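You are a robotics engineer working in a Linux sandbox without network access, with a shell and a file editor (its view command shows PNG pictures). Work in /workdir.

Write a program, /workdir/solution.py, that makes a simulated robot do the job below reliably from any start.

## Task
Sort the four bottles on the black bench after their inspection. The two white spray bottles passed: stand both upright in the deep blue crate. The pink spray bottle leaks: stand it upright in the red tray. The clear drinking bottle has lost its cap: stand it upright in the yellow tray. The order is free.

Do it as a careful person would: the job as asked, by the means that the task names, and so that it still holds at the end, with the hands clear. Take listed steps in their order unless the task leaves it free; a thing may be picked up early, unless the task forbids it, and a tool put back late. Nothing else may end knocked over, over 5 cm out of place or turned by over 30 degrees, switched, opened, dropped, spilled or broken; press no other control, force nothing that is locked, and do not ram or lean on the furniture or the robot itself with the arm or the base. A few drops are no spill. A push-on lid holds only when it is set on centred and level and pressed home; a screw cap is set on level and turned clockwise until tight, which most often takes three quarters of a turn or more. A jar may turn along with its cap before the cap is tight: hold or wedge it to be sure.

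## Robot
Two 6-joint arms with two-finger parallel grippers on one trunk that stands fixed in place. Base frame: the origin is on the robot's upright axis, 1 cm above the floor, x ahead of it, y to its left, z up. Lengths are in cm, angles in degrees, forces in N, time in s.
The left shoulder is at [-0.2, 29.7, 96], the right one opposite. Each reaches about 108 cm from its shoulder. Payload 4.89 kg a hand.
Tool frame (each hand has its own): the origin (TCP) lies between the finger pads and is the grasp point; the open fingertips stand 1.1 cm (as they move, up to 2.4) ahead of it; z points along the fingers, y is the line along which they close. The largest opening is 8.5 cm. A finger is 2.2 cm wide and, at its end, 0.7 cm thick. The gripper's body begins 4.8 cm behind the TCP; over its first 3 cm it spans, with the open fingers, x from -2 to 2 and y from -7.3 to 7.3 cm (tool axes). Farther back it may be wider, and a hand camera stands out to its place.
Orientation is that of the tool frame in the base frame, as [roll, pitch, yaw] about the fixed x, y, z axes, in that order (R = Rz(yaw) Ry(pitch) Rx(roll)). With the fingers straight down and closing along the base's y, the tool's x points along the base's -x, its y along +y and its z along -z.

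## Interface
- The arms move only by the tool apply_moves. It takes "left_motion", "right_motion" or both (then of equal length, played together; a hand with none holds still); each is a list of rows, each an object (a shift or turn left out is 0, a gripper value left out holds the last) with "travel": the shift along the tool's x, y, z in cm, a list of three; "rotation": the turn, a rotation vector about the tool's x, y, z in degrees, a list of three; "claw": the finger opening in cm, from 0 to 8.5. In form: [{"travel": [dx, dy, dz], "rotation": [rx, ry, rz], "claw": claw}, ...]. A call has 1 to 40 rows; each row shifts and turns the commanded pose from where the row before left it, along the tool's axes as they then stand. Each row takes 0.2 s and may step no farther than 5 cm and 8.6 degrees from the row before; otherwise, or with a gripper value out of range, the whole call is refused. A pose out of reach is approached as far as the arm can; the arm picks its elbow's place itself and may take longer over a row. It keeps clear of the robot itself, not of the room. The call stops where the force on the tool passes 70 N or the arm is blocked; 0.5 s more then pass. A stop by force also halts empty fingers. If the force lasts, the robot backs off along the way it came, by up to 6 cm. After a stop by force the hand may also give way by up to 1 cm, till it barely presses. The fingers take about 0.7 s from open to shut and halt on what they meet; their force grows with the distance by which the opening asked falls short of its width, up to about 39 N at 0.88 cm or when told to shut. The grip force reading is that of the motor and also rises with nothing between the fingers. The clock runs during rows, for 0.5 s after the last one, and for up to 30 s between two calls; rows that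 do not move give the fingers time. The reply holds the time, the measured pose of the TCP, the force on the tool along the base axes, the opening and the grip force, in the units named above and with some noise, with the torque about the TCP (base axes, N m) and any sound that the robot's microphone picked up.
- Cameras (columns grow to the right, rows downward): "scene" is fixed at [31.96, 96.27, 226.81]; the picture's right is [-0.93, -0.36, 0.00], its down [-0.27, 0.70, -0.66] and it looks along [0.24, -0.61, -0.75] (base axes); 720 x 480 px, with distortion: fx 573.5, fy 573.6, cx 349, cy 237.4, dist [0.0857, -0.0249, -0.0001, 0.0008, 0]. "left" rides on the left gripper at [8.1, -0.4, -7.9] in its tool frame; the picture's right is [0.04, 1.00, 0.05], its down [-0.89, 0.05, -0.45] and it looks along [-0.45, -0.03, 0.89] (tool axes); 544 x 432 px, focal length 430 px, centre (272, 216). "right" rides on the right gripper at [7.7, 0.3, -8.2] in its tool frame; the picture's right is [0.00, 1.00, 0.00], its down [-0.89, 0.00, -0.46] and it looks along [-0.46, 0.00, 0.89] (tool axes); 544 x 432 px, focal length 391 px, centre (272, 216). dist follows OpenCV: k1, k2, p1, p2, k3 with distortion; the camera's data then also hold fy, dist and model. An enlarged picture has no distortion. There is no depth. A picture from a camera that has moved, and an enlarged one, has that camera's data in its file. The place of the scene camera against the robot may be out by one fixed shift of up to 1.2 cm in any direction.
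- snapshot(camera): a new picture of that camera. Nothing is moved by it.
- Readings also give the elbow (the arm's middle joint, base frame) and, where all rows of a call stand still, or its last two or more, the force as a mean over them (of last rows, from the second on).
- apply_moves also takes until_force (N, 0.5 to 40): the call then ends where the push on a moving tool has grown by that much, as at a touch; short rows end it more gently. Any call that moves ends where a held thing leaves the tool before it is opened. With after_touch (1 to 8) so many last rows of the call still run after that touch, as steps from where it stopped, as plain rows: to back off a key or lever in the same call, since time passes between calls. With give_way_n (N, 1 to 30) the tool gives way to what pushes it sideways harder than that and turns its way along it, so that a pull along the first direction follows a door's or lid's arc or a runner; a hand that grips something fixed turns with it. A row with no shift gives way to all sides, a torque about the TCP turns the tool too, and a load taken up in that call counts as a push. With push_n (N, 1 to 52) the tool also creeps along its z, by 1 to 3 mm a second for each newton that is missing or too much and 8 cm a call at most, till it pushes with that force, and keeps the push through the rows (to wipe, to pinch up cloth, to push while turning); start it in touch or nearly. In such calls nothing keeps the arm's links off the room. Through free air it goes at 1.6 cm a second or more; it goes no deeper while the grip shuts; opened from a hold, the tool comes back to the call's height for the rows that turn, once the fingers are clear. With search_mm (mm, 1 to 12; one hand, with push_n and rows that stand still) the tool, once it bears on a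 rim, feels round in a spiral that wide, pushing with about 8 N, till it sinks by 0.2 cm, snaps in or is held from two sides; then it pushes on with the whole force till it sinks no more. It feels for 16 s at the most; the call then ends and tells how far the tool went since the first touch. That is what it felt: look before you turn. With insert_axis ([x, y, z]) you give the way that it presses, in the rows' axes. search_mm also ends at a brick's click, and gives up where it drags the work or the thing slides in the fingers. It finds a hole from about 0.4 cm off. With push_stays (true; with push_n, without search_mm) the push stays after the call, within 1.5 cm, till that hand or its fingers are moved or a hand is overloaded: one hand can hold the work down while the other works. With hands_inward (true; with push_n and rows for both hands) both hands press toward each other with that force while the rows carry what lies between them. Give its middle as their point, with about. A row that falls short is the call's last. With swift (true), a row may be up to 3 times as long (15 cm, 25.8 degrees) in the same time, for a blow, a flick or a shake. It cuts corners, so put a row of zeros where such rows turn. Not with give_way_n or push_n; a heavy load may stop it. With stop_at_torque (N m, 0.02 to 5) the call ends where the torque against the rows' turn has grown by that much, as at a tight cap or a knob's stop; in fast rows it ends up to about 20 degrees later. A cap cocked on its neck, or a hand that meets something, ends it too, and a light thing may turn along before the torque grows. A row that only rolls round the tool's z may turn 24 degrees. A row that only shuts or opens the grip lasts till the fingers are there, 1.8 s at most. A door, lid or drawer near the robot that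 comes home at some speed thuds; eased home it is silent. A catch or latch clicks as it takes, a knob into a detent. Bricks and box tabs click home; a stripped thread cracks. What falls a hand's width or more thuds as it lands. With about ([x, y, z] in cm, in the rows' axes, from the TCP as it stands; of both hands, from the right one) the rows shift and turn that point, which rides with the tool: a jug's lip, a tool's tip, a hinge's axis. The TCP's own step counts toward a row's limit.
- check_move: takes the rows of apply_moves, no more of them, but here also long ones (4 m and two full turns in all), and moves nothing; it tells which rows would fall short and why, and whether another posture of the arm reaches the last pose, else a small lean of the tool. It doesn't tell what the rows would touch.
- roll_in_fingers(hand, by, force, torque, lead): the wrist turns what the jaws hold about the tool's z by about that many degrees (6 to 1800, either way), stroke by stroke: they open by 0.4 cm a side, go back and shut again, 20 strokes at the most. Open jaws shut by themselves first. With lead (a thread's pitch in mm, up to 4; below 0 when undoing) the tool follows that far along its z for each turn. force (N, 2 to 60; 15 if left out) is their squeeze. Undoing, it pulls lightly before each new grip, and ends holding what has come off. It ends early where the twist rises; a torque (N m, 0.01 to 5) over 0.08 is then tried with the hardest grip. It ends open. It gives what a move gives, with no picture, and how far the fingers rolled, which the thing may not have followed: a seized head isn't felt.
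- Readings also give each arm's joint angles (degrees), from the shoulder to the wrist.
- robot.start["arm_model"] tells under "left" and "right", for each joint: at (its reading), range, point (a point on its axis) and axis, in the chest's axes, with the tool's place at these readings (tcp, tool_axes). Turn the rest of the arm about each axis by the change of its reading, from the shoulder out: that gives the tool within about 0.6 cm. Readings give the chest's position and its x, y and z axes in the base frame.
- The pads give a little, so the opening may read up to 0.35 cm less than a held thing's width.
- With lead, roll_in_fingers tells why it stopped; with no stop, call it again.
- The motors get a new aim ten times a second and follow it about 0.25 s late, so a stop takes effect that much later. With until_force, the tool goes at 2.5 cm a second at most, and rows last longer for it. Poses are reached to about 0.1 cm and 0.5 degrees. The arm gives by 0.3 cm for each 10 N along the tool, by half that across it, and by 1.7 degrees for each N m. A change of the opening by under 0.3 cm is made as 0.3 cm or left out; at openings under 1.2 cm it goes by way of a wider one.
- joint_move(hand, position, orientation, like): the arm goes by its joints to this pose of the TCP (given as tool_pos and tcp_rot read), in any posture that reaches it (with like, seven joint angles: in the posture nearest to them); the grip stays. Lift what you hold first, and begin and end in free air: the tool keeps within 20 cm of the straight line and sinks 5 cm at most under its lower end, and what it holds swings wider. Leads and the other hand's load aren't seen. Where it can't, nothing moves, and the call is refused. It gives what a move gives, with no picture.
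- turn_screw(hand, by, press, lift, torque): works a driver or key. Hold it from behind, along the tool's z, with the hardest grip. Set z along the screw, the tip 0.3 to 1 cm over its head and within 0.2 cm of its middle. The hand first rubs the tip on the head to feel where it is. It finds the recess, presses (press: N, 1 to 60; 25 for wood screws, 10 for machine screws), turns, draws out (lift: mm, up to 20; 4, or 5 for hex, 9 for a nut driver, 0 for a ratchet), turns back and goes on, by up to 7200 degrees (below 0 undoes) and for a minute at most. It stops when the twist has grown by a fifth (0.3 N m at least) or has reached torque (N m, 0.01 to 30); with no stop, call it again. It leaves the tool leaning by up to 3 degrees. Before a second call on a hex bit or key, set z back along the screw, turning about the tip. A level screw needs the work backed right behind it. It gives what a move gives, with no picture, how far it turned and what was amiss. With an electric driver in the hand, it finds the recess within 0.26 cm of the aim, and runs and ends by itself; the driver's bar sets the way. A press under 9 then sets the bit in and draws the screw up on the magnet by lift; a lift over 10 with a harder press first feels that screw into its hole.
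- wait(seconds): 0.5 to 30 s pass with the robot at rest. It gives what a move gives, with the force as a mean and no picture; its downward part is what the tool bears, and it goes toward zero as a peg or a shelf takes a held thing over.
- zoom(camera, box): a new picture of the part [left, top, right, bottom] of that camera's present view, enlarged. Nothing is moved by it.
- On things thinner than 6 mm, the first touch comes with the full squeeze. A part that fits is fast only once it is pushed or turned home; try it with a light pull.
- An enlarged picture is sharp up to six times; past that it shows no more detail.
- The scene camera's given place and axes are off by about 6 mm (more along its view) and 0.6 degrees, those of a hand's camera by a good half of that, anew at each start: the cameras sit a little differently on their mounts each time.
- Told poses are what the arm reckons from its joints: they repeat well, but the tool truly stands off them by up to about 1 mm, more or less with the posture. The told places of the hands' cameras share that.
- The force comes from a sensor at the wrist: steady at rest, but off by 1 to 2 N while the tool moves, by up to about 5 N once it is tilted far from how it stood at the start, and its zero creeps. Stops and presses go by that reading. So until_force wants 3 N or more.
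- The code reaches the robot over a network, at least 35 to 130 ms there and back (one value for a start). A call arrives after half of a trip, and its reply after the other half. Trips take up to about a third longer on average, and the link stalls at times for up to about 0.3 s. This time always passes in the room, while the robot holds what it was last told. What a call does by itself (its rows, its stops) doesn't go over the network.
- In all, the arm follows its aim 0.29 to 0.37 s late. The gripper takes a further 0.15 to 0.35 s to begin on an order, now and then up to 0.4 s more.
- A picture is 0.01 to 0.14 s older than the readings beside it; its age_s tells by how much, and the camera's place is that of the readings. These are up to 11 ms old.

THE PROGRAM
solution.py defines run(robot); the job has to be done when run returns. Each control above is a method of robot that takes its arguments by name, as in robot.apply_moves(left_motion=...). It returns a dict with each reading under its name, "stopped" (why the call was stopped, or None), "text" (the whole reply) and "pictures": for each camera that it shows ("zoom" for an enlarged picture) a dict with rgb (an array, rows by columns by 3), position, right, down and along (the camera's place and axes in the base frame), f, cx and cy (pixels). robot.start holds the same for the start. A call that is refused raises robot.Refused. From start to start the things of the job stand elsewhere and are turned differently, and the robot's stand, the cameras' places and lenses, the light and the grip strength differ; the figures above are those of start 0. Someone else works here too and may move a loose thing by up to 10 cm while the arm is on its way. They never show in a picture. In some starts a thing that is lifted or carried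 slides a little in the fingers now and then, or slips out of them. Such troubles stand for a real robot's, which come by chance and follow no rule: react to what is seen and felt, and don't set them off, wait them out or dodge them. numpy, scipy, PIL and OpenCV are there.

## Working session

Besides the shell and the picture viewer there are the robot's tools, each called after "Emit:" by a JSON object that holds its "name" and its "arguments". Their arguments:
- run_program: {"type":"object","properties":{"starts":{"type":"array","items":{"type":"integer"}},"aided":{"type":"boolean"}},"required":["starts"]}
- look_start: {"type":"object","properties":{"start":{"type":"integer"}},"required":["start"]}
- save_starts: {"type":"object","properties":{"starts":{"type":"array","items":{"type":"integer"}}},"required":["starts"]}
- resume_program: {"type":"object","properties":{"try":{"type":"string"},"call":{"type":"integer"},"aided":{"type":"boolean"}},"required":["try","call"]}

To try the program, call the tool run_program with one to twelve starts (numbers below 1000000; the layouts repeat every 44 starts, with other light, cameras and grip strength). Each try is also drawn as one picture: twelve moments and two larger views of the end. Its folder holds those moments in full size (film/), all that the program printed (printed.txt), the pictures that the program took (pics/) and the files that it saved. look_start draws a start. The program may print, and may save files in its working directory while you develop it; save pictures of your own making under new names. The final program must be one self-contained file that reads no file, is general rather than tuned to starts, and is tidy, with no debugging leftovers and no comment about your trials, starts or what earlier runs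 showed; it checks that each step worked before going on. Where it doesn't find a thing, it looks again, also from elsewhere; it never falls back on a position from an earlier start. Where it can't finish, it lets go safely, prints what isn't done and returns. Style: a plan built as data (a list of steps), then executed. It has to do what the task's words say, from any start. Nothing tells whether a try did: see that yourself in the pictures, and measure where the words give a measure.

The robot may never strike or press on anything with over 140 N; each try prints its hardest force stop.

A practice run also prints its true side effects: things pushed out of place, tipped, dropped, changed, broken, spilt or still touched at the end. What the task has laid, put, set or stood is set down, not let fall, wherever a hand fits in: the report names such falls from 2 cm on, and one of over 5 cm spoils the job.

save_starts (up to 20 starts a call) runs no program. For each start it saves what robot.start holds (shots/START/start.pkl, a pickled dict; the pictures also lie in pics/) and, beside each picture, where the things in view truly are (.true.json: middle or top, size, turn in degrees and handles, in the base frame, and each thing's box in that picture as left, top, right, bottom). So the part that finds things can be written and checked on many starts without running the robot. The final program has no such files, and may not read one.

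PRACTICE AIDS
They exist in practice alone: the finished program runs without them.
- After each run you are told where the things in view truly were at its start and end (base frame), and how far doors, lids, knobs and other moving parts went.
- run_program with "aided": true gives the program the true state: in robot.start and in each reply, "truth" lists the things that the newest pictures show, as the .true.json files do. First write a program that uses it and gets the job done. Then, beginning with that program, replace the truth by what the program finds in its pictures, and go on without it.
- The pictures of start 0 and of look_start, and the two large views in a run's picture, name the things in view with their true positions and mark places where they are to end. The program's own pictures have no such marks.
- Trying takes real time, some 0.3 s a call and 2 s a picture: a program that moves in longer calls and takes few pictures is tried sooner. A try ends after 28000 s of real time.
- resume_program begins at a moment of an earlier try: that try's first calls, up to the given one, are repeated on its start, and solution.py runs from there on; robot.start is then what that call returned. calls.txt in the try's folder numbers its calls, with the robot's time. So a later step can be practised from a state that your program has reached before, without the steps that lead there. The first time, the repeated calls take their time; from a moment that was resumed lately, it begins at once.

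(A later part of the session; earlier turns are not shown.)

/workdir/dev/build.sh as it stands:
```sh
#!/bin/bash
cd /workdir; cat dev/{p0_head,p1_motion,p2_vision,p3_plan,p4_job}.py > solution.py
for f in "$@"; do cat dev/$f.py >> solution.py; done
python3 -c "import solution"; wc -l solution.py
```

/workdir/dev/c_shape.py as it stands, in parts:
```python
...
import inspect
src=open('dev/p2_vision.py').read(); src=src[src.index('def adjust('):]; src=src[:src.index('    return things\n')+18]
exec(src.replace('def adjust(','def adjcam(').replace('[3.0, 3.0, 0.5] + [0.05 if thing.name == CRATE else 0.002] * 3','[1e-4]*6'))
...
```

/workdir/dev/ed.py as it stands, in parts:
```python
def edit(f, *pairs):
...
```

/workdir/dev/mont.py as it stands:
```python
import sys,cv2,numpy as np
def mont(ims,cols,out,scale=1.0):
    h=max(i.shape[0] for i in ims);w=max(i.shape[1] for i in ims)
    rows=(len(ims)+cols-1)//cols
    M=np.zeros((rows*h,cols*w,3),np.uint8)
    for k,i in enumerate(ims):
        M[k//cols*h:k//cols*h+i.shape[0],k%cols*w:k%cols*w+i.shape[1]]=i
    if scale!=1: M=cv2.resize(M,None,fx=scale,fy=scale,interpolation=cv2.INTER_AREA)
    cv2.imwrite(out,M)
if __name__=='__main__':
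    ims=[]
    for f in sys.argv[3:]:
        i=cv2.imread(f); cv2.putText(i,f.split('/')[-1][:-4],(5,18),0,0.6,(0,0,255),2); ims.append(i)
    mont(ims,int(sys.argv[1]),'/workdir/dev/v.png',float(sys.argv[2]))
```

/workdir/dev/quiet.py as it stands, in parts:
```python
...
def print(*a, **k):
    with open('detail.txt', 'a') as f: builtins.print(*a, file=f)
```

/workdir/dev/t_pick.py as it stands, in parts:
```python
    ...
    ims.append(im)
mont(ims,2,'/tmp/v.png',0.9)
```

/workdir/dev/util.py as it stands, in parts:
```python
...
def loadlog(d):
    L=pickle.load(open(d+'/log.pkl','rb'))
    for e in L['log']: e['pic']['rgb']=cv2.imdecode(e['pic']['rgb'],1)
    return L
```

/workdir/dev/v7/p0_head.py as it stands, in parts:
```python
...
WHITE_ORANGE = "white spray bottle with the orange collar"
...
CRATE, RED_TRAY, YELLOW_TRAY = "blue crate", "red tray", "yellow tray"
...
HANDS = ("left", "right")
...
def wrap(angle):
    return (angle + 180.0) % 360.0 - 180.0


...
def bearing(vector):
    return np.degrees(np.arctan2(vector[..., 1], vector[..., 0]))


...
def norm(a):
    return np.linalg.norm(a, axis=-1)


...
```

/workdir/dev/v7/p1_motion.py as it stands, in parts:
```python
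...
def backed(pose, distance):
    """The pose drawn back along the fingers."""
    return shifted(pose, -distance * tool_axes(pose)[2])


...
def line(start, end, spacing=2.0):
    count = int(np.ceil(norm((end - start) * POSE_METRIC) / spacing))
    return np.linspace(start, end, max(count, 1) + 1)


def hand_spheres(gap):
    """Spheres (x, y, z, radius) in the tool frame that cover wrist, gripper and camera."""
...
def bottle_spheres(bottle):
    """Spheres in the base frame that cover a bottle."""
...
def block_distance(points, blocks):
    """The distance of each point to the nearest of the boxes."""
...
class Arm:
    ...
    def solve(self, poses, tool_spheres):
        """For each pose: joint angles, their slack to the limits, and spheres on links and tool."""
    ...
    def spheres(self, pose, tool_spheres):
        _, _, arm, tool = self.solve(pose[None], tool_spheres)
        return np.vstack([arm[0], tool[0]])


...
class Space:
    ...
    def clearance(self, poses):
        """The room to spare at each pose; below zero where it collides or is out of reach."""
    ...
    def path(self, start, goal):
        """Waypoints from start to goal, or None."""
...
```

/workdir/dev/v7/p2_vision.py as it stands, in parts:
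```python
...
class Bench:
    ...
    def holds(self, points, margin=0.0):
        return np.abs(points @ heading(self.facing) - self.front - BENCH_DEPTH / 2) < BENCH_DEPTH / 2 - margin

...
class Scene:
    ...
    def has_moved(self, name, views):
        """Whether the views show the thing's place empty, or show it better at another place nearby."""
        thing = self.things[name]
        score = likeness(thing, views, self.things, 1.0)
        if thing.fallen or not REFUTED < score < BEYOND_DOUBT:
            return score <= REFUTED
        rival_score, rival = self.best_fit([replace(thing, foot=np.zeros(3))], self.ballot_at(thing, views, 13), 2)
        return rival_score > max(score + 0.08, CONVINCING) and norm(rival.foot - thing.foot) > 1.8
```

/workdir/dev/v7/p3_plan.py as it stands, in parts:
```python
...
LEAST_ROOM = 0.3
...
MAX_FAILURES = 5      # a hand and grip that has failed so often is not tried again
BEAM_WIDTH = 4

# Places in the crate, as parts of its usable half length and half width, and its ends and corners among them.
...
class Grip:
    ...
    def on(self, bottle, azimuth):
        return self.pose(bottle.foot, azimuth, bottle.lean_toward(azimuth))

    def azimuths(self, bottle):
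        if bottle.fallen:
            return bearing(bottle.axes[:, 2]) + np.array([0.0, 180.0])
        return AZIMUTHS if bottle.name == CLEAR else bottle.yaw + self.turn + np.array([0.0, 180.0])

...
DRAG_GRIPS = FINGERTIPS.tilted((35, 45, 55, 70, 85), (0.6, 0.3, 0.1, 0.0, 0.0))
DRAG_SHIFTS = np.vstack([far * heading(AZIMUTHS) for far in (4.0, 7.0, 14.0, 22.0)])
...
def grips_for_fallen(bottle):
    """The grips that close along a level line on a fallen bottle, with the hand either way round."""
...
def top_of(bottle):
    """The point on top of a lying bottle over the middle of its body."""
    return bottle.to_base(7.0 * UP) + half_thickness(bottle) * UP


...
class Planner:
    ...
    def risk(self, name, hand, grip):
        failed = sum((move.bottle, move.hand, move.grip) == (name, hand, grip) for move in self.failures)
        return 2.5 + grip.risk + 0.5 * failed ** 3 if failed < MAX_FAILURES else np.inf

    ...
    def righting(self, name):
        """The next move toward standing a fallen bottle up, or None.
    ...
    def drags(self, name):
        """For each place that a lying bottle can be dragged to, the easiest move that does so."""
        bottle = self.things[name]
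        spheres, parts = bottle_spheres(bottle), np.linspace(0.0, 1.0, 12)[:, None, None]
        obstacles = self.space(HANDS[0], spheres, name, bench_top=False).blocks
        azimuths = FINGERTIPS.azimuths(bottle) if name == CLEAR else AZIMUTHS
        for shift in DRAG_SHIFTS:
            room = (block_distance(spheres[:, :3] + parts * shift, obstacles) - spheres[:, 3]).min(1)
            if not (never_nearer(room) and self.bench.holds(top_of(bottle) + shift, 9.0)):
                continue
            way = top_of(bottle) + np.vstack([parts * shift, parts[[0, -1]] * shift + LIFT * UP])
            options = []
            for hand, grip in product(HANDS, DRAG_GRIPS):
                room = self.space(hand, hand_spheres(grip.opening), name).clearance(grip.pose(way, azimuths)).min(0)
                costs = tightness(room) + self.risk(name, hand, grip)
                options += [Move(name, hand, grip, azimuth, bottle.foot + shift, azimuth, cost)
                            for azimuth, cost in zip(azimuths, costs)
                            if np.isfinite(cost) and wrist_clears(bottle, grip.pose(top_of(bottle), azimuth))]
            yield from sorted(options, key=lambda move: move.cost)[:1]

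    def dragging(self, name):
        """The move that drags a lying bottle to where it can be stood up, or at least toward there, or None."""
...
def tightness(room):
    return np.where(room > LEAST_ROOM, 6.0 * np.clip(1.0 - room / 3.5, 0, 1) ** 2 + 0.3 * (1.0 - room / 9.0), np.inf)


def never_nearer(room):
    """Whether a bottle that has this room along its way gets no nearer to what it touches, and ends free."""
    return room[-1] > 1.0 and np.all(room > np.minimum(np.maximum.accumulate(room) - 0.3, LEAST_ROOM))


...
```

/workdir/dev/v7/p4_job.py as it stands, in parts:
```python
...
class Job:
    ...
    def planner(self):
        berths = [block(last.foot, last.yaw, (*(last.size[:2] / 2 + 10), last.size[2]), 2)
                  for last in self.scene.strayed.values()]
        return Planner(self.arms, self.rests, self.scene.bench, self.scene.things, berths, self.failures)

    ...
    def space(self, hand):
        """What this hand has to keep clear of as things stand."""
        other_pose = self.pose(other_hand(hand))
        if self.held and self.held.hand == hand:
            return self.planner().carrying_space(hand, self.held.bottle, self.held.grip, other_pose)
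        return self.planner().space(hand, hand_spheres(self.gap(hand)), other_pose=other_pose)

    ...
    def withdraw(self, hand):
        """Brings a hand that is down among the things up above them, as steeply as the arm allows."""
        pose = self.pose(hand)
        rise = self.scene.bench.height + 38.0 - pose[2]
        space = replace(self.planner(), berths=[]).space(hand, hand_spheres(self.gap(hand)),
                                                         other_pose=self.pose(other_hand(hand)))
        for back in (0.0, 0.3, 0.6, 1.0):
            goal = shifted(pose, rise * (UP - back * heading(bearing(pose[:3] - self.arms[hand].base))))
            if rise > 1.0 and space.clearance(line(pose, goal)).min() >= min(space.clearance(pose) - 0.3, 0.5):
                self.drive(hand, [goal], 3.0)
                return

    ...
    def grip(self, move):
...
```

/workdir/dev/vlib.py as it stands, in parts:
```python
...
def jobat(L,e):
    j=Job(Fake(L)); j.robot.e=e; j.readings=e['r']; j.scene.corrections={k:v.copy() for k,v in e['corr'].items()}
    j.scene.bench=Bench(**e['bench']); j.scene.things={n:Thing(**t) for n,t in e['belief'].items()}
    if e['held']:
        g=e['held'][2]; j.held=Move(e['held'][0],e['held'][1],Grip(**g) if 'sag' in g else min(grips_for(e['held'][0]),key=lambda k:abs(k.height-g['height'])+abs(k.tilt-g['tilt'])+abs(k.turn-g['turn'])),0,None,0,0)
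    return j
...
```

View /workdir/runs/036_start153/film.png

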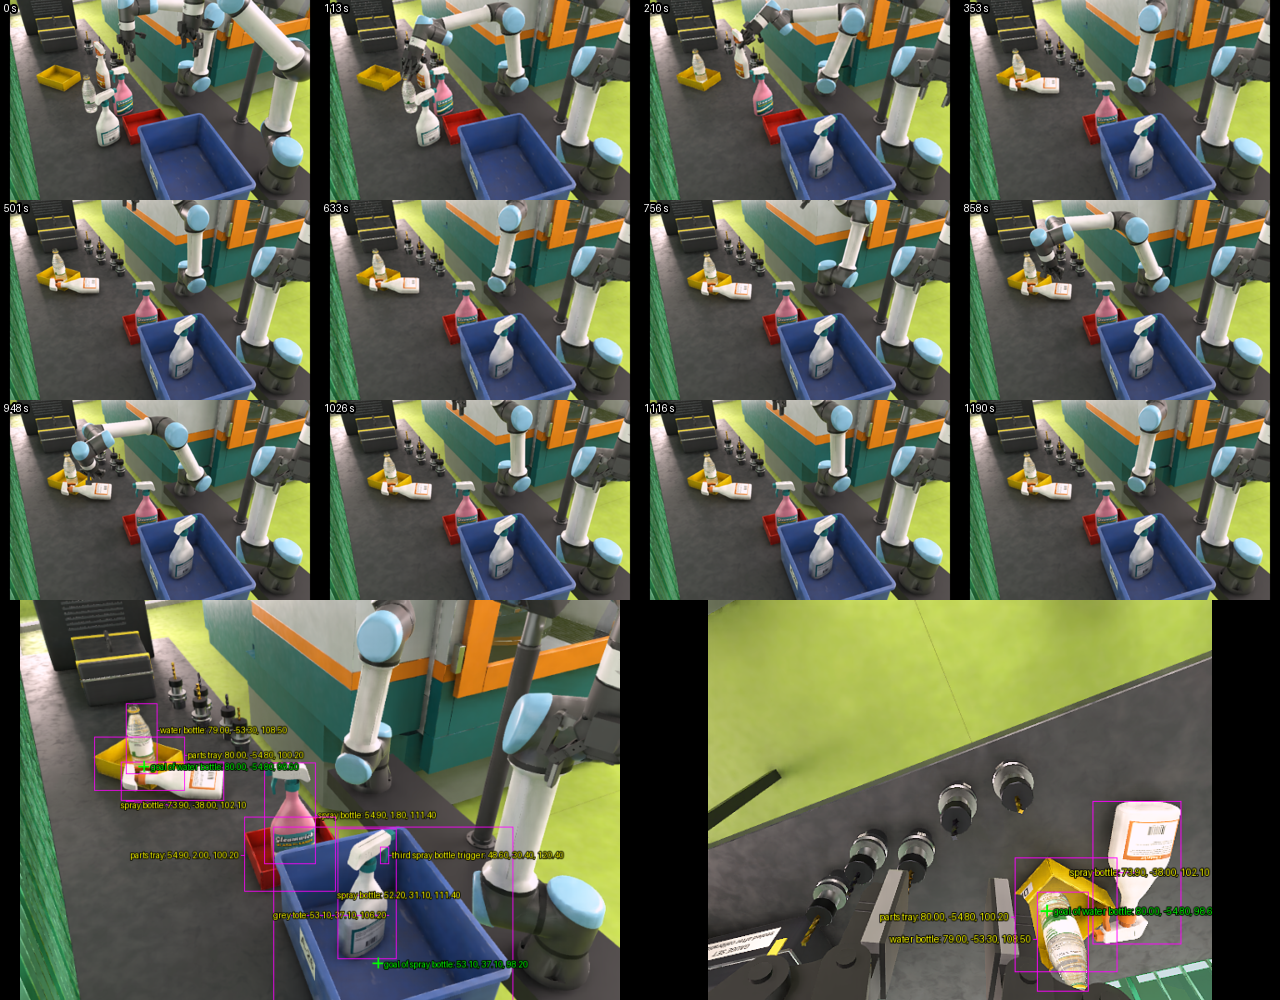

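View /workdir/runs/036_start150/film.png

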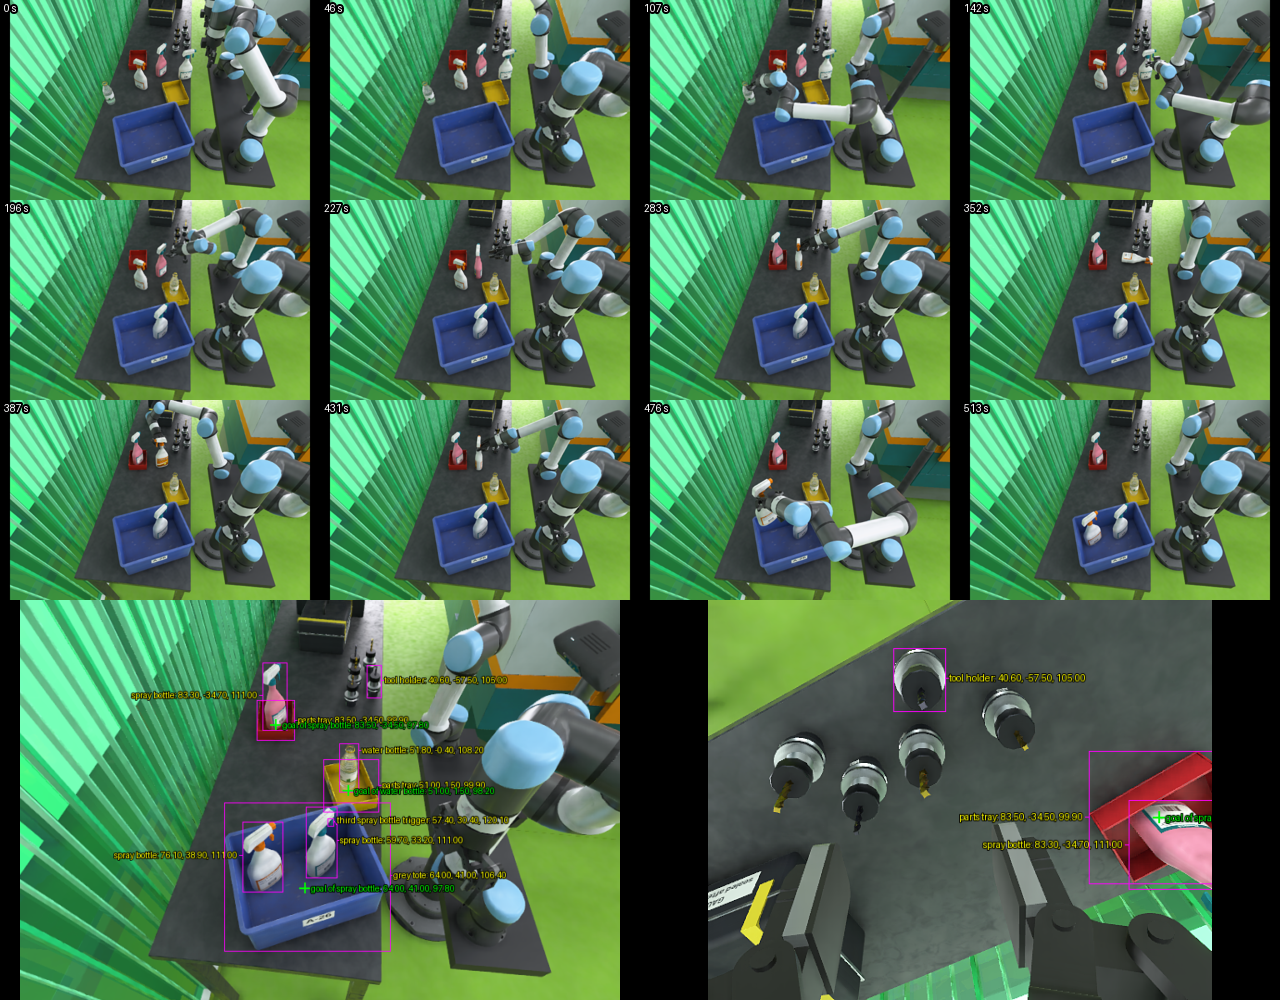

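```bash
cd /workdir; for s in 150 153; do awk '{printf "%s:%s%s ", $1,$2,substr($4,1,1)}' runs/036_start$s/calls.txt | cut -c380-2400; echo; ls runs/036_start$s/pics | grep png | tr '\n' ' ' | sed 's/.png//g' | cut -c1-900; echo; done; cat dev/topple.py | head -30
```

```text
1s 45:100.5a 46:102.0a 47:106.7a 48:106.8s 49:106.9s 50:108.9a 51:109.0s 52:112.3a 53:114.2a 54:116.5a 55:123.6a 56:123.6s 57:128.2a 58:130.3a 59:131.8a 60:133.3w 61:138.2a 62:138.2s 63:138.3s 64:139.9a 65:142.2a 66:142.3s 67:142.4s 68:144.4a 69:144.5s 70:147.9a 71:149.4a 72:152.2a 73:161.0a 74:163.1a 75:163.2s 76:174.4a 77:175.4a 78:175.5s 79:175.6s 80:177.4a 81:178.9a 82:180.4w 83:185.2a 84:185.2s 85:185.3s 86:190.8a 87:192.4a 88:196.1a 89:196.2s 90:196.3s 91:198.3a 92:198.4s 93:201.8a 94:203.5a 95:206.4a 96:209.8a 97:209.8s 98:214.0a 99:215.1a 100:215.2s 101:215.3s 102:217.0a 103:218.5a 104:220.1w 105:224.9a 106:224.9s 107:225.1s 108:227.0a 109:227.1s 110:227.2s 111:229.2a 112:229.3s 113:232.8a 114:234.8a 115:237.7a 116:242.9a 117:243.0s 118:249.2a 119:249.3s 120:249.4s 121:251.2a 122:252.7a 123:254.2w 124:259.1a 125:259.2s 126:259.3s 127:263.7a 128:263.8s 129:263.9s 130:265.9a 131:266.0s 132:269.4a 133:270.9a 134:273.8a 135:278.8a 136:278.8s 137:282.9a 138:283.0s 139:283.1s 140:284.7a 141:286.1a 142:287.7w 143:292.6a 144:292.6s 145:292.7s 146:296.1a 147:302.1a 148:302.1s 149:302.2s 150:304.3a 151:304.3s 152:307.8a 153:309.5a 154:312.3a 155:314.2a 156:315.2a 157:316.3a 158:317.2a 159:318.1a 160:319.2a 161:320.1a 162:321.0a 163:322.1a 164:323.2a 165:324.1a 166:324.9a 167:325.8a 168:326.7a 169:327.6a 170:328.5a 171:329.6a 172:330.6a 173:331.7a 174:332.6a 175:333.5a 176:334.4a 177:335.5a 178:337.1a 179:340.9a 180:340.9s 181:343.3a 182:343.3s 183:347.6a 184:349.3a 185:351.8a 186:351.9s 187:352.0s 188:355.6a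 189:359.4a 190:359.4s 191:359.5s 192:361.6a 193:361.6s 194:365.0a 195:366.6a 196:377.8a 197:383.7a 198:383.8s 199:383.9s 200:385.9a 201:387.2a 202:387.3s 203:387.4s 204:389.2a 205:391.1a 206:392.6w 207:397.5a 208:397.6s 209:397.7s 210:407.7a 211:407.8s 212:407.9s 213:409.9a 214:410.0s 215:413.3a 216:415.4a 217:418.3a 218:425.9a 219:425.9s 220:430.1a 221:431.1a 222:431.2s 223:431.3s 224:433.1a 225:434.5a 226:436.1w 227:441.0a 228:441.0s 229:441.1s 230:444.5a 231:446.2a 232:452.2a 233:4

000_left 000_right 000_scene 004_left 006_left 009_left 011_left 014_left 016_left 018_left 021_left 024_left 026_left 027_scene 031_right 033_right 036_right 038_right 041_right 043_right 046_right 048_right 051_right 053_right 054_scene 060_left 061_scene 063_left 070_scene 078_left 079_scene 082_left 083_scene 085_left 093_scene 097_left 098_scene 104_left 105_scene 110_right 111_scene 113_right 119_scene 122_right 123_scene 128_right 129_scene 131_right 132_scene 134_right 140_scene 142_right 143_scene 148_right 149_scene 151_right 152_scene 154_right 160_scene 162_right 163_scene 168_right 169_scene 172_left 173_scene 175_left 206_left 208_left 212_right 213_scene 216_right 217_scene 219_right 225_right 226_scene 229_right 230_scene 235_right 236_scene 238_right 239_scene 241_right 246_scene 249_right 250_scene 255_right 256_scene 260_left 261_scene 263_left 269_scene 271_left 272_s

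.3s 45:70.4s 46:101.9a 47:105.7a 48:105.8s 49:105.9s 50:107.9a 51:107.9s 52:111.4a 53:113.3a 54:115.6a 55:122.4a 56:122.5s 57:127.2a 58:128.9a 59:130.5a 60:132.0w 61:136.9a 62:137.2s 63:137.3s 64:140.9a 65:142.8a 66:148.0a 67:148.1s 68:148.2s 69:150.3a 70:150.3s 71:153.9a 72:155.4a 73:158.3a 74:166.3a 75:166.4s 76:176.5a 77:177.5a 78:178.6a 79:178.6s 80:178.7s 81:180.3a 82:182.1a 83:183.6w 84:188.4a 85:188.5s 86:188.6s 87:193.7a 88:195.4a 89:199.5a 90:199.6s 91:199.7s 92:201.7a 93:201.8s 94:205.2a 95:207.5a 96:210.4a 97:212.7a 98:214.6a 99:216.7a 100:219.6a 101:221.3a 102:225.8a 103:225.8s 104:228.2a 105:228.3s 106:232.6a 107:234.3a 108:236.7a 109:236.7s 110:236.8s 111:241.8a 112:246.3a 113:246.3s 114:246.4s 115:248.4a 116:248.5s 117:252.0a 118:254.2a 119:257.1a 120:261.4a 121:261.5s 122:267.7a 123:267.8s 124:267.9s 125:269.7a 126:271.2a 127:272.7w 128:277.6a 129:277.7s 130:277.8s 131:280.9a 132:288.7a 133:288.8s 134:288.9s 135:292.4a 136:300.1a 137:303.3a 138:307.6a 139:311.9a 140:311.9s 141:314.3a 142:314.4s 143:318.9a 144:320.6a 145:323.1a 146:323.2s 147:323.3s 148:327.4a 149:329.1a 150:334.2a 151:334.3s 152:334.4s 153:338.0a 154:345.7a 155:348.8a 156:353.2a 157:357.5a 158:357.5s 159:359.9a 160:359.9s 161:364.5a 162:366.6a 163:369.1a 164:369.1s 165:369.2s 166:373.2a 167:378.1a 168:378.2s 169:378.3s 170:381.9a 171:389.6a 172:392.9a 173:397.0a 174:401.3a 175:401.4s 176:403.7a 177:403.8s 178:408.3a 179:410.2a 180:412.8a 181:412.9s 182:413.0s 183:417.4a 184:422.3a 185:422.4s 186:422.5s 187:426.0a 188:433.7a 189:437.1a 190:441.2a 191:445.5a 192:445.6s 193:447.9a 194:448.0s 195:452.6a 196:454.5a 197:457.0a 198:457.0s 199:457.1s 200:461.4a 201:466.5a 202:466.6s 203:466.7s 204:470.3a 205:478.0a 206:481.1a 207:485.4a 208:489.7a 209:489.8s 210:492.1a 211:492.2s 212:496.7a 213:498.6a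 214:501.1a 215:501.2s 216:501.3s 217:505.5a 218:510.6a 219:510.7s 220:510.8s 221:514.5a 222:522.1a 223:525.3a 224:529.6a 225:533.9a 226:534.0s 227:536.3a 228:536.4s 229:540.9a 230:542.8a 231:545.4a 232:545.4s 233:5

000_left 000_right 000_scene 005_left 008_left 010_left 013_left 015_left 018_left 020_left 023_left 025_left 028_left 029_scene 033_right 035_right 038_right 040_right 043_right 045_right 048_right 050_right 053_right 055_right 056_scene 060_right 061_scene 063_right 070_scene 078_right 079_scene 084_left 085_scene 087_left 093_scene 098_left 099_scene 105_left 106_scene 111_right 112_scene 114_right 126_left 128_left 132_right 133_scene 136_right 137_scene 139_right 145_scene 147_right 148_scene 153_right 154_scene 157_right 158_scene 165_left 167_left 171_right 172_scene 176_right 177_scene 184_left 186_left 190_right 191_scene 194_right 195_scene 202_left 204_left 208_right 209_scene 212_right 213_scene 220_left 222_left 226_right 227_scene 230_right 231_scene 237_left 240_left 244_right 245_scene 248_right 249_scene 255_left 257_left 262_right 263_scene 266_right 267_scene 273_left 



# ---- practice-only: lay bottles over on purpose to exercise the recovery
_done = {True}; _carry = Job.carry
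def _topple(j, move):
    kind = move.bottle == CLEAR
    if kind in _done or container_at(j.scene.things, move.spot) != CRATE: return _carry(j, move)
    rng = np.random.default_rng(int(abs(move.spot[0]) * 1000)); P = j.planner(); h = move.hand; arm = j.arms[h]
    crate = GOALS[move.bottle] == CRATE and rng.uniform() < 0.7
    spots = P.spots_in(CRATE) if crate else j.scene.bench.bare
    for _ in range(1500):
        spot = spots[rng.integers(len(spots))]; az = rng.choice(AZIMUTHS); lean = rng.choice([-36., 45.])
        if not crate and (abs(spot @ heading(j.scene.bench.facing + 90) + 10) > 40 or container_at(j.scene.things, spot, -6)): continue
        pts = spot + UP * 3 + np.arange(0, 22. if kind or crate else 28.)[:, None] * heading(az) * np.sign(lean)
        if block_distance(pts, blocks_without(j.scene.things, move.bottle) + j.scene.bench.clutter).min() < 5.5 or not j.scene.bench.holds(pts, 3).all(): continue
        if not np.isfinite(P.strain_at(h, move.bottle, move.grip, spot[None], np.array([az]))[0, 0]): continue
        p = arm.facing(move.grip.pose(spot + UP * (2.6 if move.grip.turn or kind else 4), az, lean)); hov = P.hover(h, move.grip, spot, az)
        way = np.vstack([line(hov, p), backed(p, 12)])
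        if P.space(h, hand_spheres(8.5), move.bottle).clearance(way).min() < 1 or P.space(h, move.grip.laden(move.bottle), move.bottle, bench_top=False).clearance(way[:-1]).min() < 0 or not j.space(h).path(j.pose(h), hov): continue
        break
    else: return _carry(j, move)
    _done.add(kind)
    j.travel(h, hov); j.drive(h, [p], 1.5)
    j.lose_held(); j.open_to(h, 8.5); j.drive(h, [backed(p, 12)], 2.0)
    raise Setback('TEST topple')
Job.carry = _topple
```

```bash
cd /workdir; cat runs/036_start153/printed.txt; python3 - <<'E'
import sys; sys.path.insert(0,'dev')
from util import *
import glob
F=sorted(glob.glob('runs/036_start153/pics/*_right.png')); print(len(F),[f[-13:-10] for f in F][14:])
ims=[]
for n in ('132','157','171','176','194','266'):
    im=cv2.imread('runs/036_start153/pics/%s_right.png'%n); cv2.putText(im,n,(5,18),0,.6,(255,255,0),2); ims.append(im)
mont(ims,3,'/tmp/v.png',0.9)
E
dev/build.sh hook
```

```text
Setback in step 'carry': the white spray bottle with the orange collar slipped out of the fingers
Setback in step 'approach': the yellow tray did not stay in place
Not done: the white spray bottle with the orange collar does not stand in the blue crate.
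60 ['111', '114', '132', '136', '139', '147', '153', '157', '171', '176', '190', '194', '208', '212', '226', '230', '244', '248', '262', '266', '280', '284', '298', '302', '316', '320', '333', '337', '346', '348', '365', '382', '386', '399', '403', '416', '420', '433', '437', '450', '454', '467', '484', '488', '501', '505']
1940 solution.py
```

View /tmp/v.png

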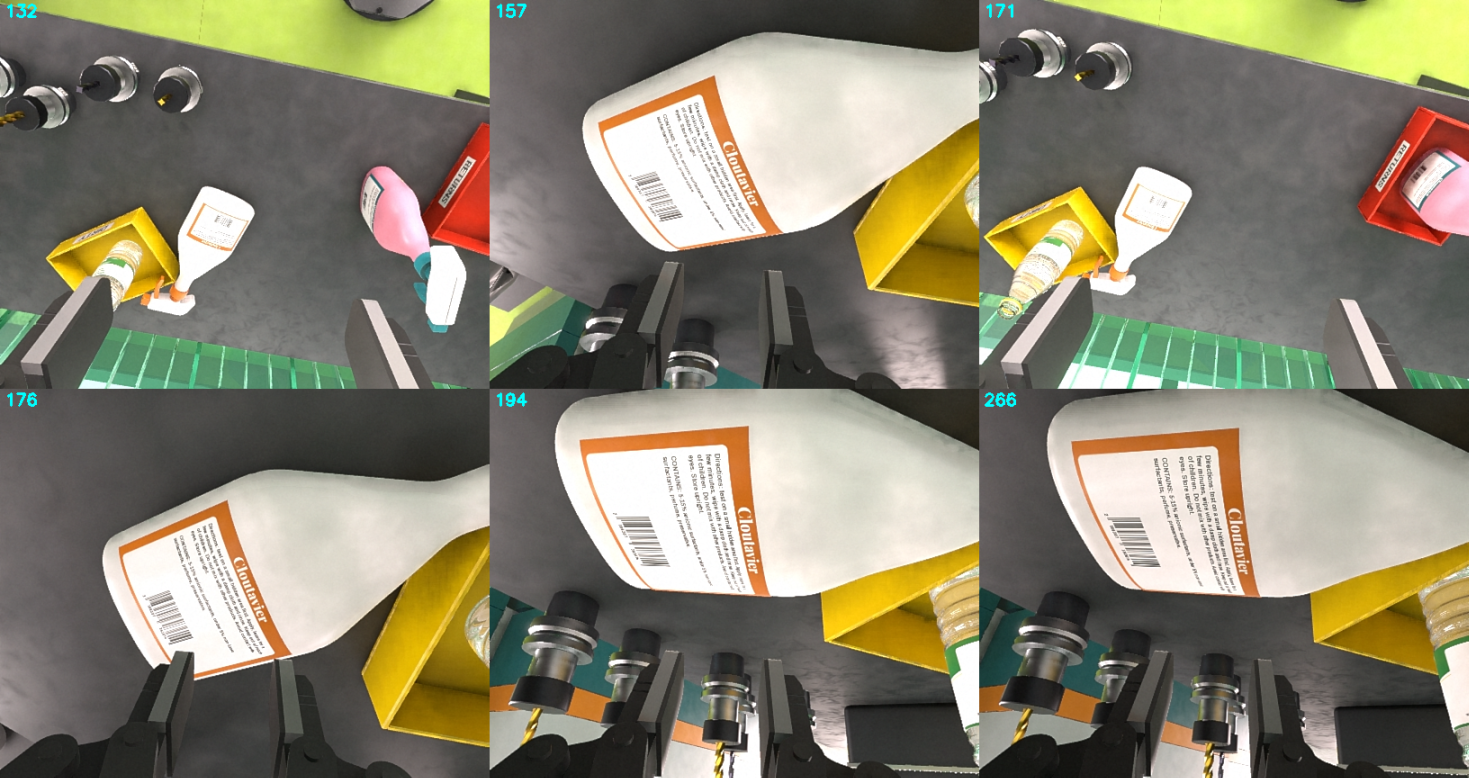

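Emit:
{"name": "run_program", "arguments": {"starts": [150,153]}}

```text
start 150: the program ran to its end; ended at 581 s after 242 calls; force stops 0; side effects: none; picture: runs/037_start150/film.png
truly, at the start (base frame, cm): spray bottle middle [62.4, -22.0, 110.6], turned 54.0 degrees; parts tray middle [83.5, -34.5, 99.9], turned 96.0 degrees; spray bottle middle [77.1, -6.1, 110.6], turned -30.0 degrees; grey tote middle [64.0, 41.0, 106.4], turned -159.0 degrees; spray bottle middle [42.8, -18.4, 110.6], turned 14.0 degrees; water bottle middle [97.6, 10.0, 107.8], turned 17.0 degrees; parts tray middle [51.0, 1.5, 99.9], turned 107.0 degrees; third spray bottle trigger middle [39.3, -19.3, 119.6], turned to -0.0 degrees (shut 0.0, open 20.0); spray bottle trigger middle [60.2, -25.0, 119.6], turned to -0.0 degrees (shut 0.0, open 20.0)
truly, at the end (base frame, cm): spray bottle middle [83.3, -34.6, 111.0], turned 56.0 degrees; parts tray middle [83.5, -34.5, 99.9], turned 96.0 degrees; spray bottle middle [59.7, 33.9, 111.0], turned -138.0 degrees; grey tote middle [64.0, 41.0, 106.4], turned -159.0 degrees; spray bottle middle [72.0, 37.5, 111.0], turned 46.0 degrees; water bottle middle [50.1, 3.6, 108.2], turned 34.0 degrees; parts tray middle [51.0, 1.5, 99.9], turned 107.0 degrees; second spray bottle trigger middle [62.4, 36.4, 120.1], turned to -0.0 degrees (shut 0.0, open 20.0); tool holder middle [40.6, -57.5, 105.0], turned -45.0 degrees
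truly, parts that move: third spray bottle trigger turns from 0 (shut) to 20 (open) degrees: -0 at the start, -0 to -0 on the way, -0 at the end; spray bottle trigger turns from 0 (shut) to 20 (open) degrees: -0 at the start, -0 to -0 on the way, -0 at the end; second spray bottle trigger turns from 0 (shut) to 20 (open) degrees: -0 at the start, -0 to -0 on the way, -0 at the end
Setback in step 'lift': the clear drinking bottle slipped out of the fingers
Setback in step 'lift': the clear drinking bottle slipped out of the fingers
Setback in step 'carry': the clear drinking bottle slipped out of the fingers
All four bottles stand where they belong.

start 153: the program ran to its end; ended at 434 s after 207 calls; force stops 0; side effects: none; picture: runs/037_start153/film.png
truly, at the start (base frame, cm): spray bottle middle [60.3, -16.2, 111.0], turned -166.0 degrees; parts tray middle [54.9, 2.0, 100.2], turned -6.0 degrees; spray bottle middle [62.2, -45.6, 111.0], turned 101.0 degrees; grey tote middle [53.1, 37.1, 106.2], turned 83.0 degrees; spray bottle middle [73.1, 1.3, 111.0], turned 13.0 degrees; water bottle middle [75.0, -25.1, 108.1], turned -25.0 degrees; parts tray middle [85.1, -61.3, 100.2], turned -52.0 degrees; spray bottle trigger middle [63.9, -15.4, 120.0], turned to -0.0 degrees (shut 0.0, open 20.0); second spray bottle trigger middle [62.9, -49.2, 120.0], turned to -0.0 degrees (shut 0.0, open 20.0); tool holder middle [48.9, -52.9, 105.1], turned -67.0 degrees; third spray bottle trigger middle [69.6, 0.5, 120.0], turned to -0.0 degrees (shut 0.0, open 20.0); tool holder middle [49.5, -62.6, 105.3], turned -139.0 degrees
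truly, at the end (base frame, cm): spray bottle middle [55.2, 2.7, 111.4], turned 166.0 degrees; parts tray middle [54.9, 2.0, 100.2], turned -6.0 degrees; spray bottle middle [59.8, 42.5, 111.4], turned 56.0 degrees; grey tote middle [53.1, 37.1, 106.2], turned 83.0 degrees; spray bottle middle [51.6, 31.4, 111.4], turned 17.0 degrees; water bottle middle [84.3, -59.9, 108.5], turned -58.0 degrees; parts tray middle [85.1, -61.3, 100.2], turned -52.0 degrees; second spray bottle trigger middle [57.7, 39.5, 120.4], turned to -0.0 degrees (shut 0.0, open 20.0); third spray bottle trigger middle [48.1, 30.3, 120.4], turned to -0.0 degrees (shut 0.0, open 20.0)
truly, parts that move: spray bottle trigger turns from 0 (shut) to 20 (open) degrees: -0 at the start, -0 to -0 on the way, -0 at the end; second spray bottle trigger turns from 0 (shut) to 20 (open) degrees: -0 at the start, -0 to -0 on the way, -0 at the end; third spray bottle trigger turns from 0 (shut) to 20 (open) degrees: -0 at the start, -0 to -0 on the way, -0 at the end
Setback in step 'approach': the blue crate did not stay in place
Setback in step 'approach': the blue crate did not stay in place
All four bottles stand where they belong.
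```

```bash
cd /workdir; cat dev/so.py; dev/build.sh hook so; cat dev/alarms.py; python3 dev/alarms.py runs/037_start153
```

```text
SURVEY_ONLY=True
1941 solution.py
exec(open('/workdir/dev/vlib.py').read())
ims=[]; n=0
for d in sys.argv[1:]:
    L=loadlog(d); G=L['log']
    for i,e in enumerate(G):
        if e['tag'] not in('approach','carry'): continue
        if e['cam']=='scene': V=[mkview(L,k) for k in G[i-1:i+1] if k['tag']==e['tag']]
        elif G[i-1]['cam']=='scene' and G[i-1]['tag']==e['tag']=='approach': V=[mkview(L,e)]
        else: continue
        S=jobat(L,e).scene
        tgt=e['held'][0] if e['held'] else min([k for k in GOALS if k in S.things],key=lambda k:norm(S.things[k].to_base([0,0,19])-backed(jobat(L,e).pose(V[0].camera),-8)[:3]))
        for name in list(S.things):
            if name==tgt: continue
            n+=1
            if S.has_moved(name,V):
                t=S.things[name]; a=likeness(t,V,S.things,1.0); la=likeness.last
                _,r=S.best_fit([replace(t,foot=np.zeros(3))],S.ballot_at(t,V,13),2); b=likeness(r,V,S.things,0.5)
                print(d[5:],i,e['tag'],len(V),SHORT[name],'%.2f'%a,la,'rival %.2f'%b,likeness.last,r.foot-t.foot)
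                ims.append(draw(V[0],S.things,only=name,text='%s %d %s'%(d[5:],i,SHORT[name])))
print(n)
if ims: mont(ims[:9],3,'dev/v.png',0.7)
037_start153 56 approach 1 crate 0.57 [(0.63, 54), (1.0, 2), (0.57, 79)] rival 0.79 [(0.81, 32), (1.0, 2), (0.79, 67)] [-0.87 13.02  0.01]
037_start153 63 approach 1 crate 0.58 [(0.66, 56), (1.0, 2), (0.58, 77)] rival 0.82 [(0.79, 28), (1.0, 2), (0.82, 67)] [-1.13 13.   -0.  ]
114
```

Emit:
{"name": "resume_program", "arguments": {"try": "036_start153", "call": 99}}

```text
start 153: the program ran to its end; ended at 299 s after 48 calls; force stops 0; side effects: spray cleaner tipped; spray cleaner was dropped, not set down; spray bottle was let fall 9 cm into its place; picture: runs/038_start153/film.png
truly, at the start (base frame, cm): spray bottle middle [60.3, -16.2, 111.0], turned -166.0 degrees; parts tray middle [54.9, 2.0, 100.2], turned -6.0 degrees; spray bottle middle [62.2, -45.6, 111.0], turned 101.0 degrees; grey tote middle [53.1, 37.1, 106.2], turned 83.0 degrees; spray bottle middle [73.1, 1.3, 111.0], turned 13.0 degrees; water bottle middle [75.0, -25.1, 108.1], turned -25.0 degrees; parts tray middle [85.1, -61.3, 100.2], turned -52.0 degrees; spray bottle trigger middle [63.9, -15.4, 120.0], turned to -0.0 degrees (shut 0.0, open 20.0); second spray bottle trigger middle [62.9, -49.2, 120.0], turned to -0.0 degrees (shut 0.0, open 20.0); tool holder middle [48.9, -52.9, 105.1], turned -67.0 degrees; third spray bottle trigger middle [69.6, 0.5, 120.0], turned to -0.0 degrees (shut 0.0, open 20.0); tool holder middle [49.5, -62.6, 105.3], turned -139.0 degrees
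truly, at the end (base frame, cm): spray bottle middle [60.3, -16.2, 111.0], turned -166.0 degrees; parts tray middle [54.9, 2.0, 100.2], turned -6.0 degrees; spray bottle middle [78.7, -46.0, 102.1], turned 73.0 degrees; grey tote middle [53.1, 37.1, 106.2], turned 83.0 degrees; spray bottle middle [52.2, 31.1, 111.4], turned 11.0 degrees; water bottle middle [84.0, -60.0, 108.5], turned -54.0 degrees; parts tray middle [85.0, -61.5, 100.2], turned -52.0 degrees; third spray bottle trigger middle [48.6, 30.4, 120.4], turned to -0.0 degrees (shut 0.0, open 20.0)
truly, parts that move: spray bottle trigger turns from 0 (shut) to 20 (open) degrees: -0 at the start, -0 to -0 on the way, -0 at the end; second spray bottle trigger turns from 0 (shut) to 20 (open) degrees: -0 at the start, -0 to -0 on the way, -0 at the end; third spray bottle trigger turns from 0 (shut) to 20 (open) degrees: -0 at the start, -0 to -0 on the way, -0 at the end
Not done: the white spray bottle with the orange collar does not stand in the blue crate.
Not done: the pink spray bottle does not stand in the red tray.
```

Emit:
{"name": "resume_program", "arguments": {"try": "036_start150", "call": 155}}

```text
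start 150: the program ran to its end; ended at 420 s after 73 calls; force stops 0; side effects: spray cleaner tipped; picture: runs/039_start150/film.png
truly, at the start (base frame, cm): spray bottle middle [62.4, -22.0, 110.6], turned 54.0 degrees; parts tray middle [83.5, -34.5, 99.9], turned 96.0 degrees; spray bottle middle [77.1, -6.1, 110.6], turned -30.0 degrees; grey tote middle [64.0, 41.0, 106.4], turned -159.0 degrees; spray bottle middle [42.8, -18.4, 110.6], turned 14.0 degrees; water bottle middle [97.6, 10.0, 107.8], turned 17.0 degrees; parts tray middle [51.0, 1.5, 99.9], turned 107.0 degrees; third spray bottle trigger middle [39.3, -19.3, 119.6], turned to -0.0 degrees (shut 0.0, open 20.0); spray bottle trigger middle [60.2, -25.0, 119.6], turned to -0.0 degrees (shut 0.0, open 20.0)
truly, at the end (base frame, cm): spray bottle middle [83.3, -34.7, 111.0], turned 59.0 degrees; parts tray middle [83.5, -34.5, 99.9], turned 96.0 degrees; spray bottle middle [49.1, -37.5, 99.9], turned -95.0 degrees; grey tote middle [64.0, 41.0, 106.4], turned -159.0 degrees; spray bottle middle [59.7, 33.2, 111.0], turned 50.0 degrees; water bottle middle [51.8, -0.4, 108.2], turned 2.0 degrees; parts tray middle [51.0, 1.5, 99.9], turned 107.0 degrees; third spray bottle trigger middle [57.4, 30.4, 120.1], turned to -0.0 degrees (shut 0.0, open 20.0); tool holder middle [40.6, -57.5, 105.0], turned -45.0 degrees
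truly, parts that move: third spray bottle trigger turns from 0 (shut) to 20 (open) degrees: -0 at the start, -0 to -0 on the way, -0 at the end; spray bottle trigger turns from 0 (shut) to 20 (open) degrees: -0 at the start, -0 to -0 on the way, -0 at the end; second spray bottle trigger turns from 0 (shut) to 20 (open) degrees: -0 at the start, -0 to -0 on the way, -0 at the end
Setback in step 'withdraw': the arm fell short
Setback in step 'withdraw': the arm fell short
Setback in step 'withdraw': the arm fell short
Setback in step 'withdraw': the arm fell short
Setback in step 'withdraw': the arm fell short
Setback in step 'withdraw': the arm fell short
Setback in step 'withdraw': the arm fell short
Setback in step 'withdraw': the arm fell short
Setback in step 'withdraw': the arm fell short
Setback in step 'withdraw': the arm fell short
Setback in step 'withdraw': the arm fell short
Setback in step 'withdraw': the arm fell short
Setback in step 'withdraw': the arm fell short
Setback in step 'withdraw': the arm fell short
Setback in step 'withdraw': the arm fell short
Setback in step 'withdraw': the arm fell short
Setback in step 'withdraw': the arm fell short
Setback in step 'withdraw': the arm fell short
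Setback in step 'withdraw': the arm fell short
Setback in step 'withdraw': the arm fell short
Setback in step 'withdraw': the arm fell short
Setback in step 'withdraw': the arm fell short
Setback in step 'withdraw': the arm fell short
Setback in step 'withdraw': the arm fell short
Setback in step 'withdraw': the arm fell short
Not done: the white spray bottle with the orange collar does not stand in the blue crate.
```

```bash
cd /workdir; grep TEXT runs/039_start150/detail.txt | sed -n '1p;2p;12p;25p' | cut -c1-900; python3 - <<'E'
exec(open('/workdir/dev/vlib.py').read())
L=loadlog('runs/039_start150'); print(L['start']['text'])
E
```

```text
clock: 314.2
left_tool_pos: [64.44, -30.15, 124.05]
left_tcp_rot: [179.9, 60.3, -176.5]
left_wrist_force: [-0.3, 1.0, -2.3]
left_mean force: [-0.27, 1.39, -2.39]
left_torque: [-0.08, -0.34, -0.15]
left_finger_gap: 4.71
left_grip_force: 0.1
left_joint angles: [53.6, 59.8, 0.0, 12.8, 116.0, 136.9, 37.5]
left_elbow: [27.21, 12.0, 117.39]
right_tool_pos: [35.11, -55.63, 146.0]
right_tcp_rot: [179.8, 1.9, 155.1]
right_wrist_force: [-0.1, 0.5, 0.9]
right_mean force: [0.12, 0.45, 0.85]
right_torque: [-0.06, 0.0, 0.0]
right_finger_gap: 4.71
right_grip_force: 0.2
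right_joint angles: [-50.5, -6.4, 0.0, 42.6, 37.7, 89.0, -25.6]
right_elbow: [3.49, -37.89, 138.2]
left joints allow a turn about the tool's z of: [210.0, -130.0]
chest position: [0.0, 0.0, 96.02]
chest axes: [[1.0, 0.0, 0.0], [0.0, 1.0, 0.0], [0.0, 0.0, 1.0]]
```

```bash
cd /workdir; python3 - <<'E'
exec(open('/workdir/dev/ed.py').read())
edit('p4_job.py',
'if rise > 1.0 and space.clearance(line(pose, goal)).min() >= min(space.clearance(pose) - 0.3, 0.5):',
'if rise > 1.0 and never_nearer(space.clearance(line(pose, goal))):')
E
cat > dev/t_hook.py <<'E'
exec(open('/workdir/dev/vlib.py').read())
L=loadlog('runs/038_start153'); G=L['log']; j=jobat(L,G[-1]); P=j.planner(); name=WHITE_ORANGE; b=P.things[name]
print(b.foot,b.lean,bearing(b.axes[:,2]),bearing(b.axes[:,0]),P.things[YELLOW_TRAY].foot,P.things[YELLOW_TRAY].size)
s=bottle_spheres(b); print(block_distance(s[:,:3],P.space('left',s,name,bench_top=False).blocks)-s[:,3])
t=time.time(); print('righting',P.righting(name),time.time()-t)
for hand,g in product(HANDS,grips_for_fallen(b)):
  for az in g.azimuths(b):
    p=g.on(b,az); sp=P.space(hand,hand_spheres(g.opening),name); r=[float(sp.clearance(backed(p,k))) for k in (0,5,10)]
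    if r[0]!=-1:
        _,sl,a,tt=j.arms[hand].solve(p[None],sp.tool_spheres); q=np.vstack([a[0],tt[0]]); d=block_distance(q[:,:3],sp.blocks)-q[:,3]
        print(hand,g.tilt,round(az),np.round(r,1),np.argmin(d)-23)
t=time.time(); D=list(P.drags(name)); print([(round(float(norm(m.spot-b.foot))),round(float(bearing(m.spot-b.foot))),m.hand[0],round(float(m.cost),1)) for m in D])
m=P.dragging(name); print(m.spot-b.foot,m.hand,m.grip.tilt,m.azimuth,time.time()-t)
E
python3 dev/t_hook.py
```

```text
[ 65.87 -42.23 100.53] 83.50973773872994 -16.016333701058496 -107.1892273749925 [ 84.81 -61.56  97.48] [20.02 15.02  5.5 ]
[13.47 10.65  7.43 10.68  7.86  4.64  2.21 -0.31 -1.1  -0.4   3.5 ]
righting None 0.2629280090332031
right -25.0 -16 [-1.1  3.1  6.7] 9
right -10.0 -16 [-1.1  3.2  6.8] 9
right 10.0 -16 [-1.1  3.3 -1. ] 9
right 20.0 -16 [-1.1 -1.  -1. ] 9
[(4, 30, 'r', 2.6), (4, 45, 'r', 2.6), (7, 15, 'r', 2.6), (7, 30, 'r', 2.6), (7, 45, 'r', 2.6), (7, 60, 'r', 2.6), (7, 75, 'r', 2.6), (7, 90, 'r', 2.6), (7, 105, 'r', 2.6), (14, 15, 'r', 2.6), (14, 30, 'r', 2.6), (14, 45, 'r', 2.6), (14, 60, 'r', 2.6), (14, 75, 'r', 2.6), (14, 90, 'r', 2.6), (14, 105, 'r', 2.6), (14, 120, 'r', 2.6), (14, 135, 'r', 2.6), (22, 45, 'r', 2.6), (22, 60, 'r', 2.6), (22, 75, 'r', 2.6), (22, 135, 'r', 2.6), (22, 150, 'r', 2.6)]
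[-9.9  9.9  0. ] right 70.0 -135.0 4.938978910446167
```

```bash
cd /workdir; python3 - <<'E'
exec(open('/workdir/dev/ed.py').read())
edit('p3_plan.py',
'''        for shift in DRAG_SHIFTS:
            room = (block_distance(spheres[:, :3] + parts * shift, obstacles) - spheres[:, 3]).min(1)
            if not (never_nearer(room) and self.bench.holds(top_of(bottle) + shift, 9.0)):
                continue
''','''        shortfalls = [move.spot - bottle.foot for move in self.failures
                      if move.bottle == name and move.grip in DRAG_GRIPS]
        for shift in DRAG_SHIFTS:
            room = (block_distance(spheres[:, :3] + parts * shift, obstacles) - spheres[:, 3]).min(1)
            balks = sum(norm(short) > 2.0 and abs(wrap(bearing(short) - bearing(shift))) < 40.0 for short in shortfalls)
            if balks >= MAX_BALKS or not (never_nearer(room) and self.bench.holds(top_of(bottle) + shift, 9.0)):
                continue
            rubbing = norm(shift) * np.mean(room < LEAST_ROOM)
''',
'costs = tightness(room) + self.risk(name, hand, grip)\n','costs = tightness(room) + self.risk(name, hand, grip) + 1.5 * rubbing + 3.0 * balks ** 2\n',
'BEAM_WIDTH = 4\n','MAX_BALKS = 3         # nor is a direction in which a dragged bottle has stayed behind so often\nBEAM_WIDTH = 4\n',
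'"""Whether a bottle that has this room along its way gets no nearer','"""Whether a thing that has this room along its way gets no nearer')
edit('p2_vision.py',
'and norm(rival.foot - thing.foot) > 1.8','and 1.8 < norm(rival.foot - thing.foot) < 12.0')
E
python3 dev/t_hook.py | tail -2; dev/build.sh hook; awk 'length>120' dev/p[0-4]_*.py | wc -l; grep -l "touch " runs/*/detail.txt | tr '\n' ' '
```

```text
[(4, 30, 'r', 7.1), (4, 45, 'r', 7.1), (7, 15, 'r', 7.8), (7, 30, 'r', 6.9), (7, 45, 'r', 6.9), (7, 60, 'r', 7.8), (7, 75, 'r', 8.7), (7, 90, 'r', 9.6), (7, 105, 'r', 10.4), (14, 15, 'r', 7.8), (14, 30, 'r', 7.8), (14, 45, 'r', 7.8), (14, 60, 'r', 7.8), (14, 75, 'r', 9.6), (14, 90, 'r', 9.6), (14, 105, 'r', 11.3), (14, 120, 'r', 11.3), (14, 135, 'r', 14.8), (22, 45, 'r', 8.1), (22, 60, 'r', 8.1), (22, 75, 'r', 8.1), (22, 135, 'r', 13.6), (22, 150, 'r', 16.3)]
[-7.   12.12  0.  ] right 70.0 -135.0 4.595147609710693
1945 solution.py
0
runs/027_start97/detail.txt runs/028_start9/detail.txt 
```

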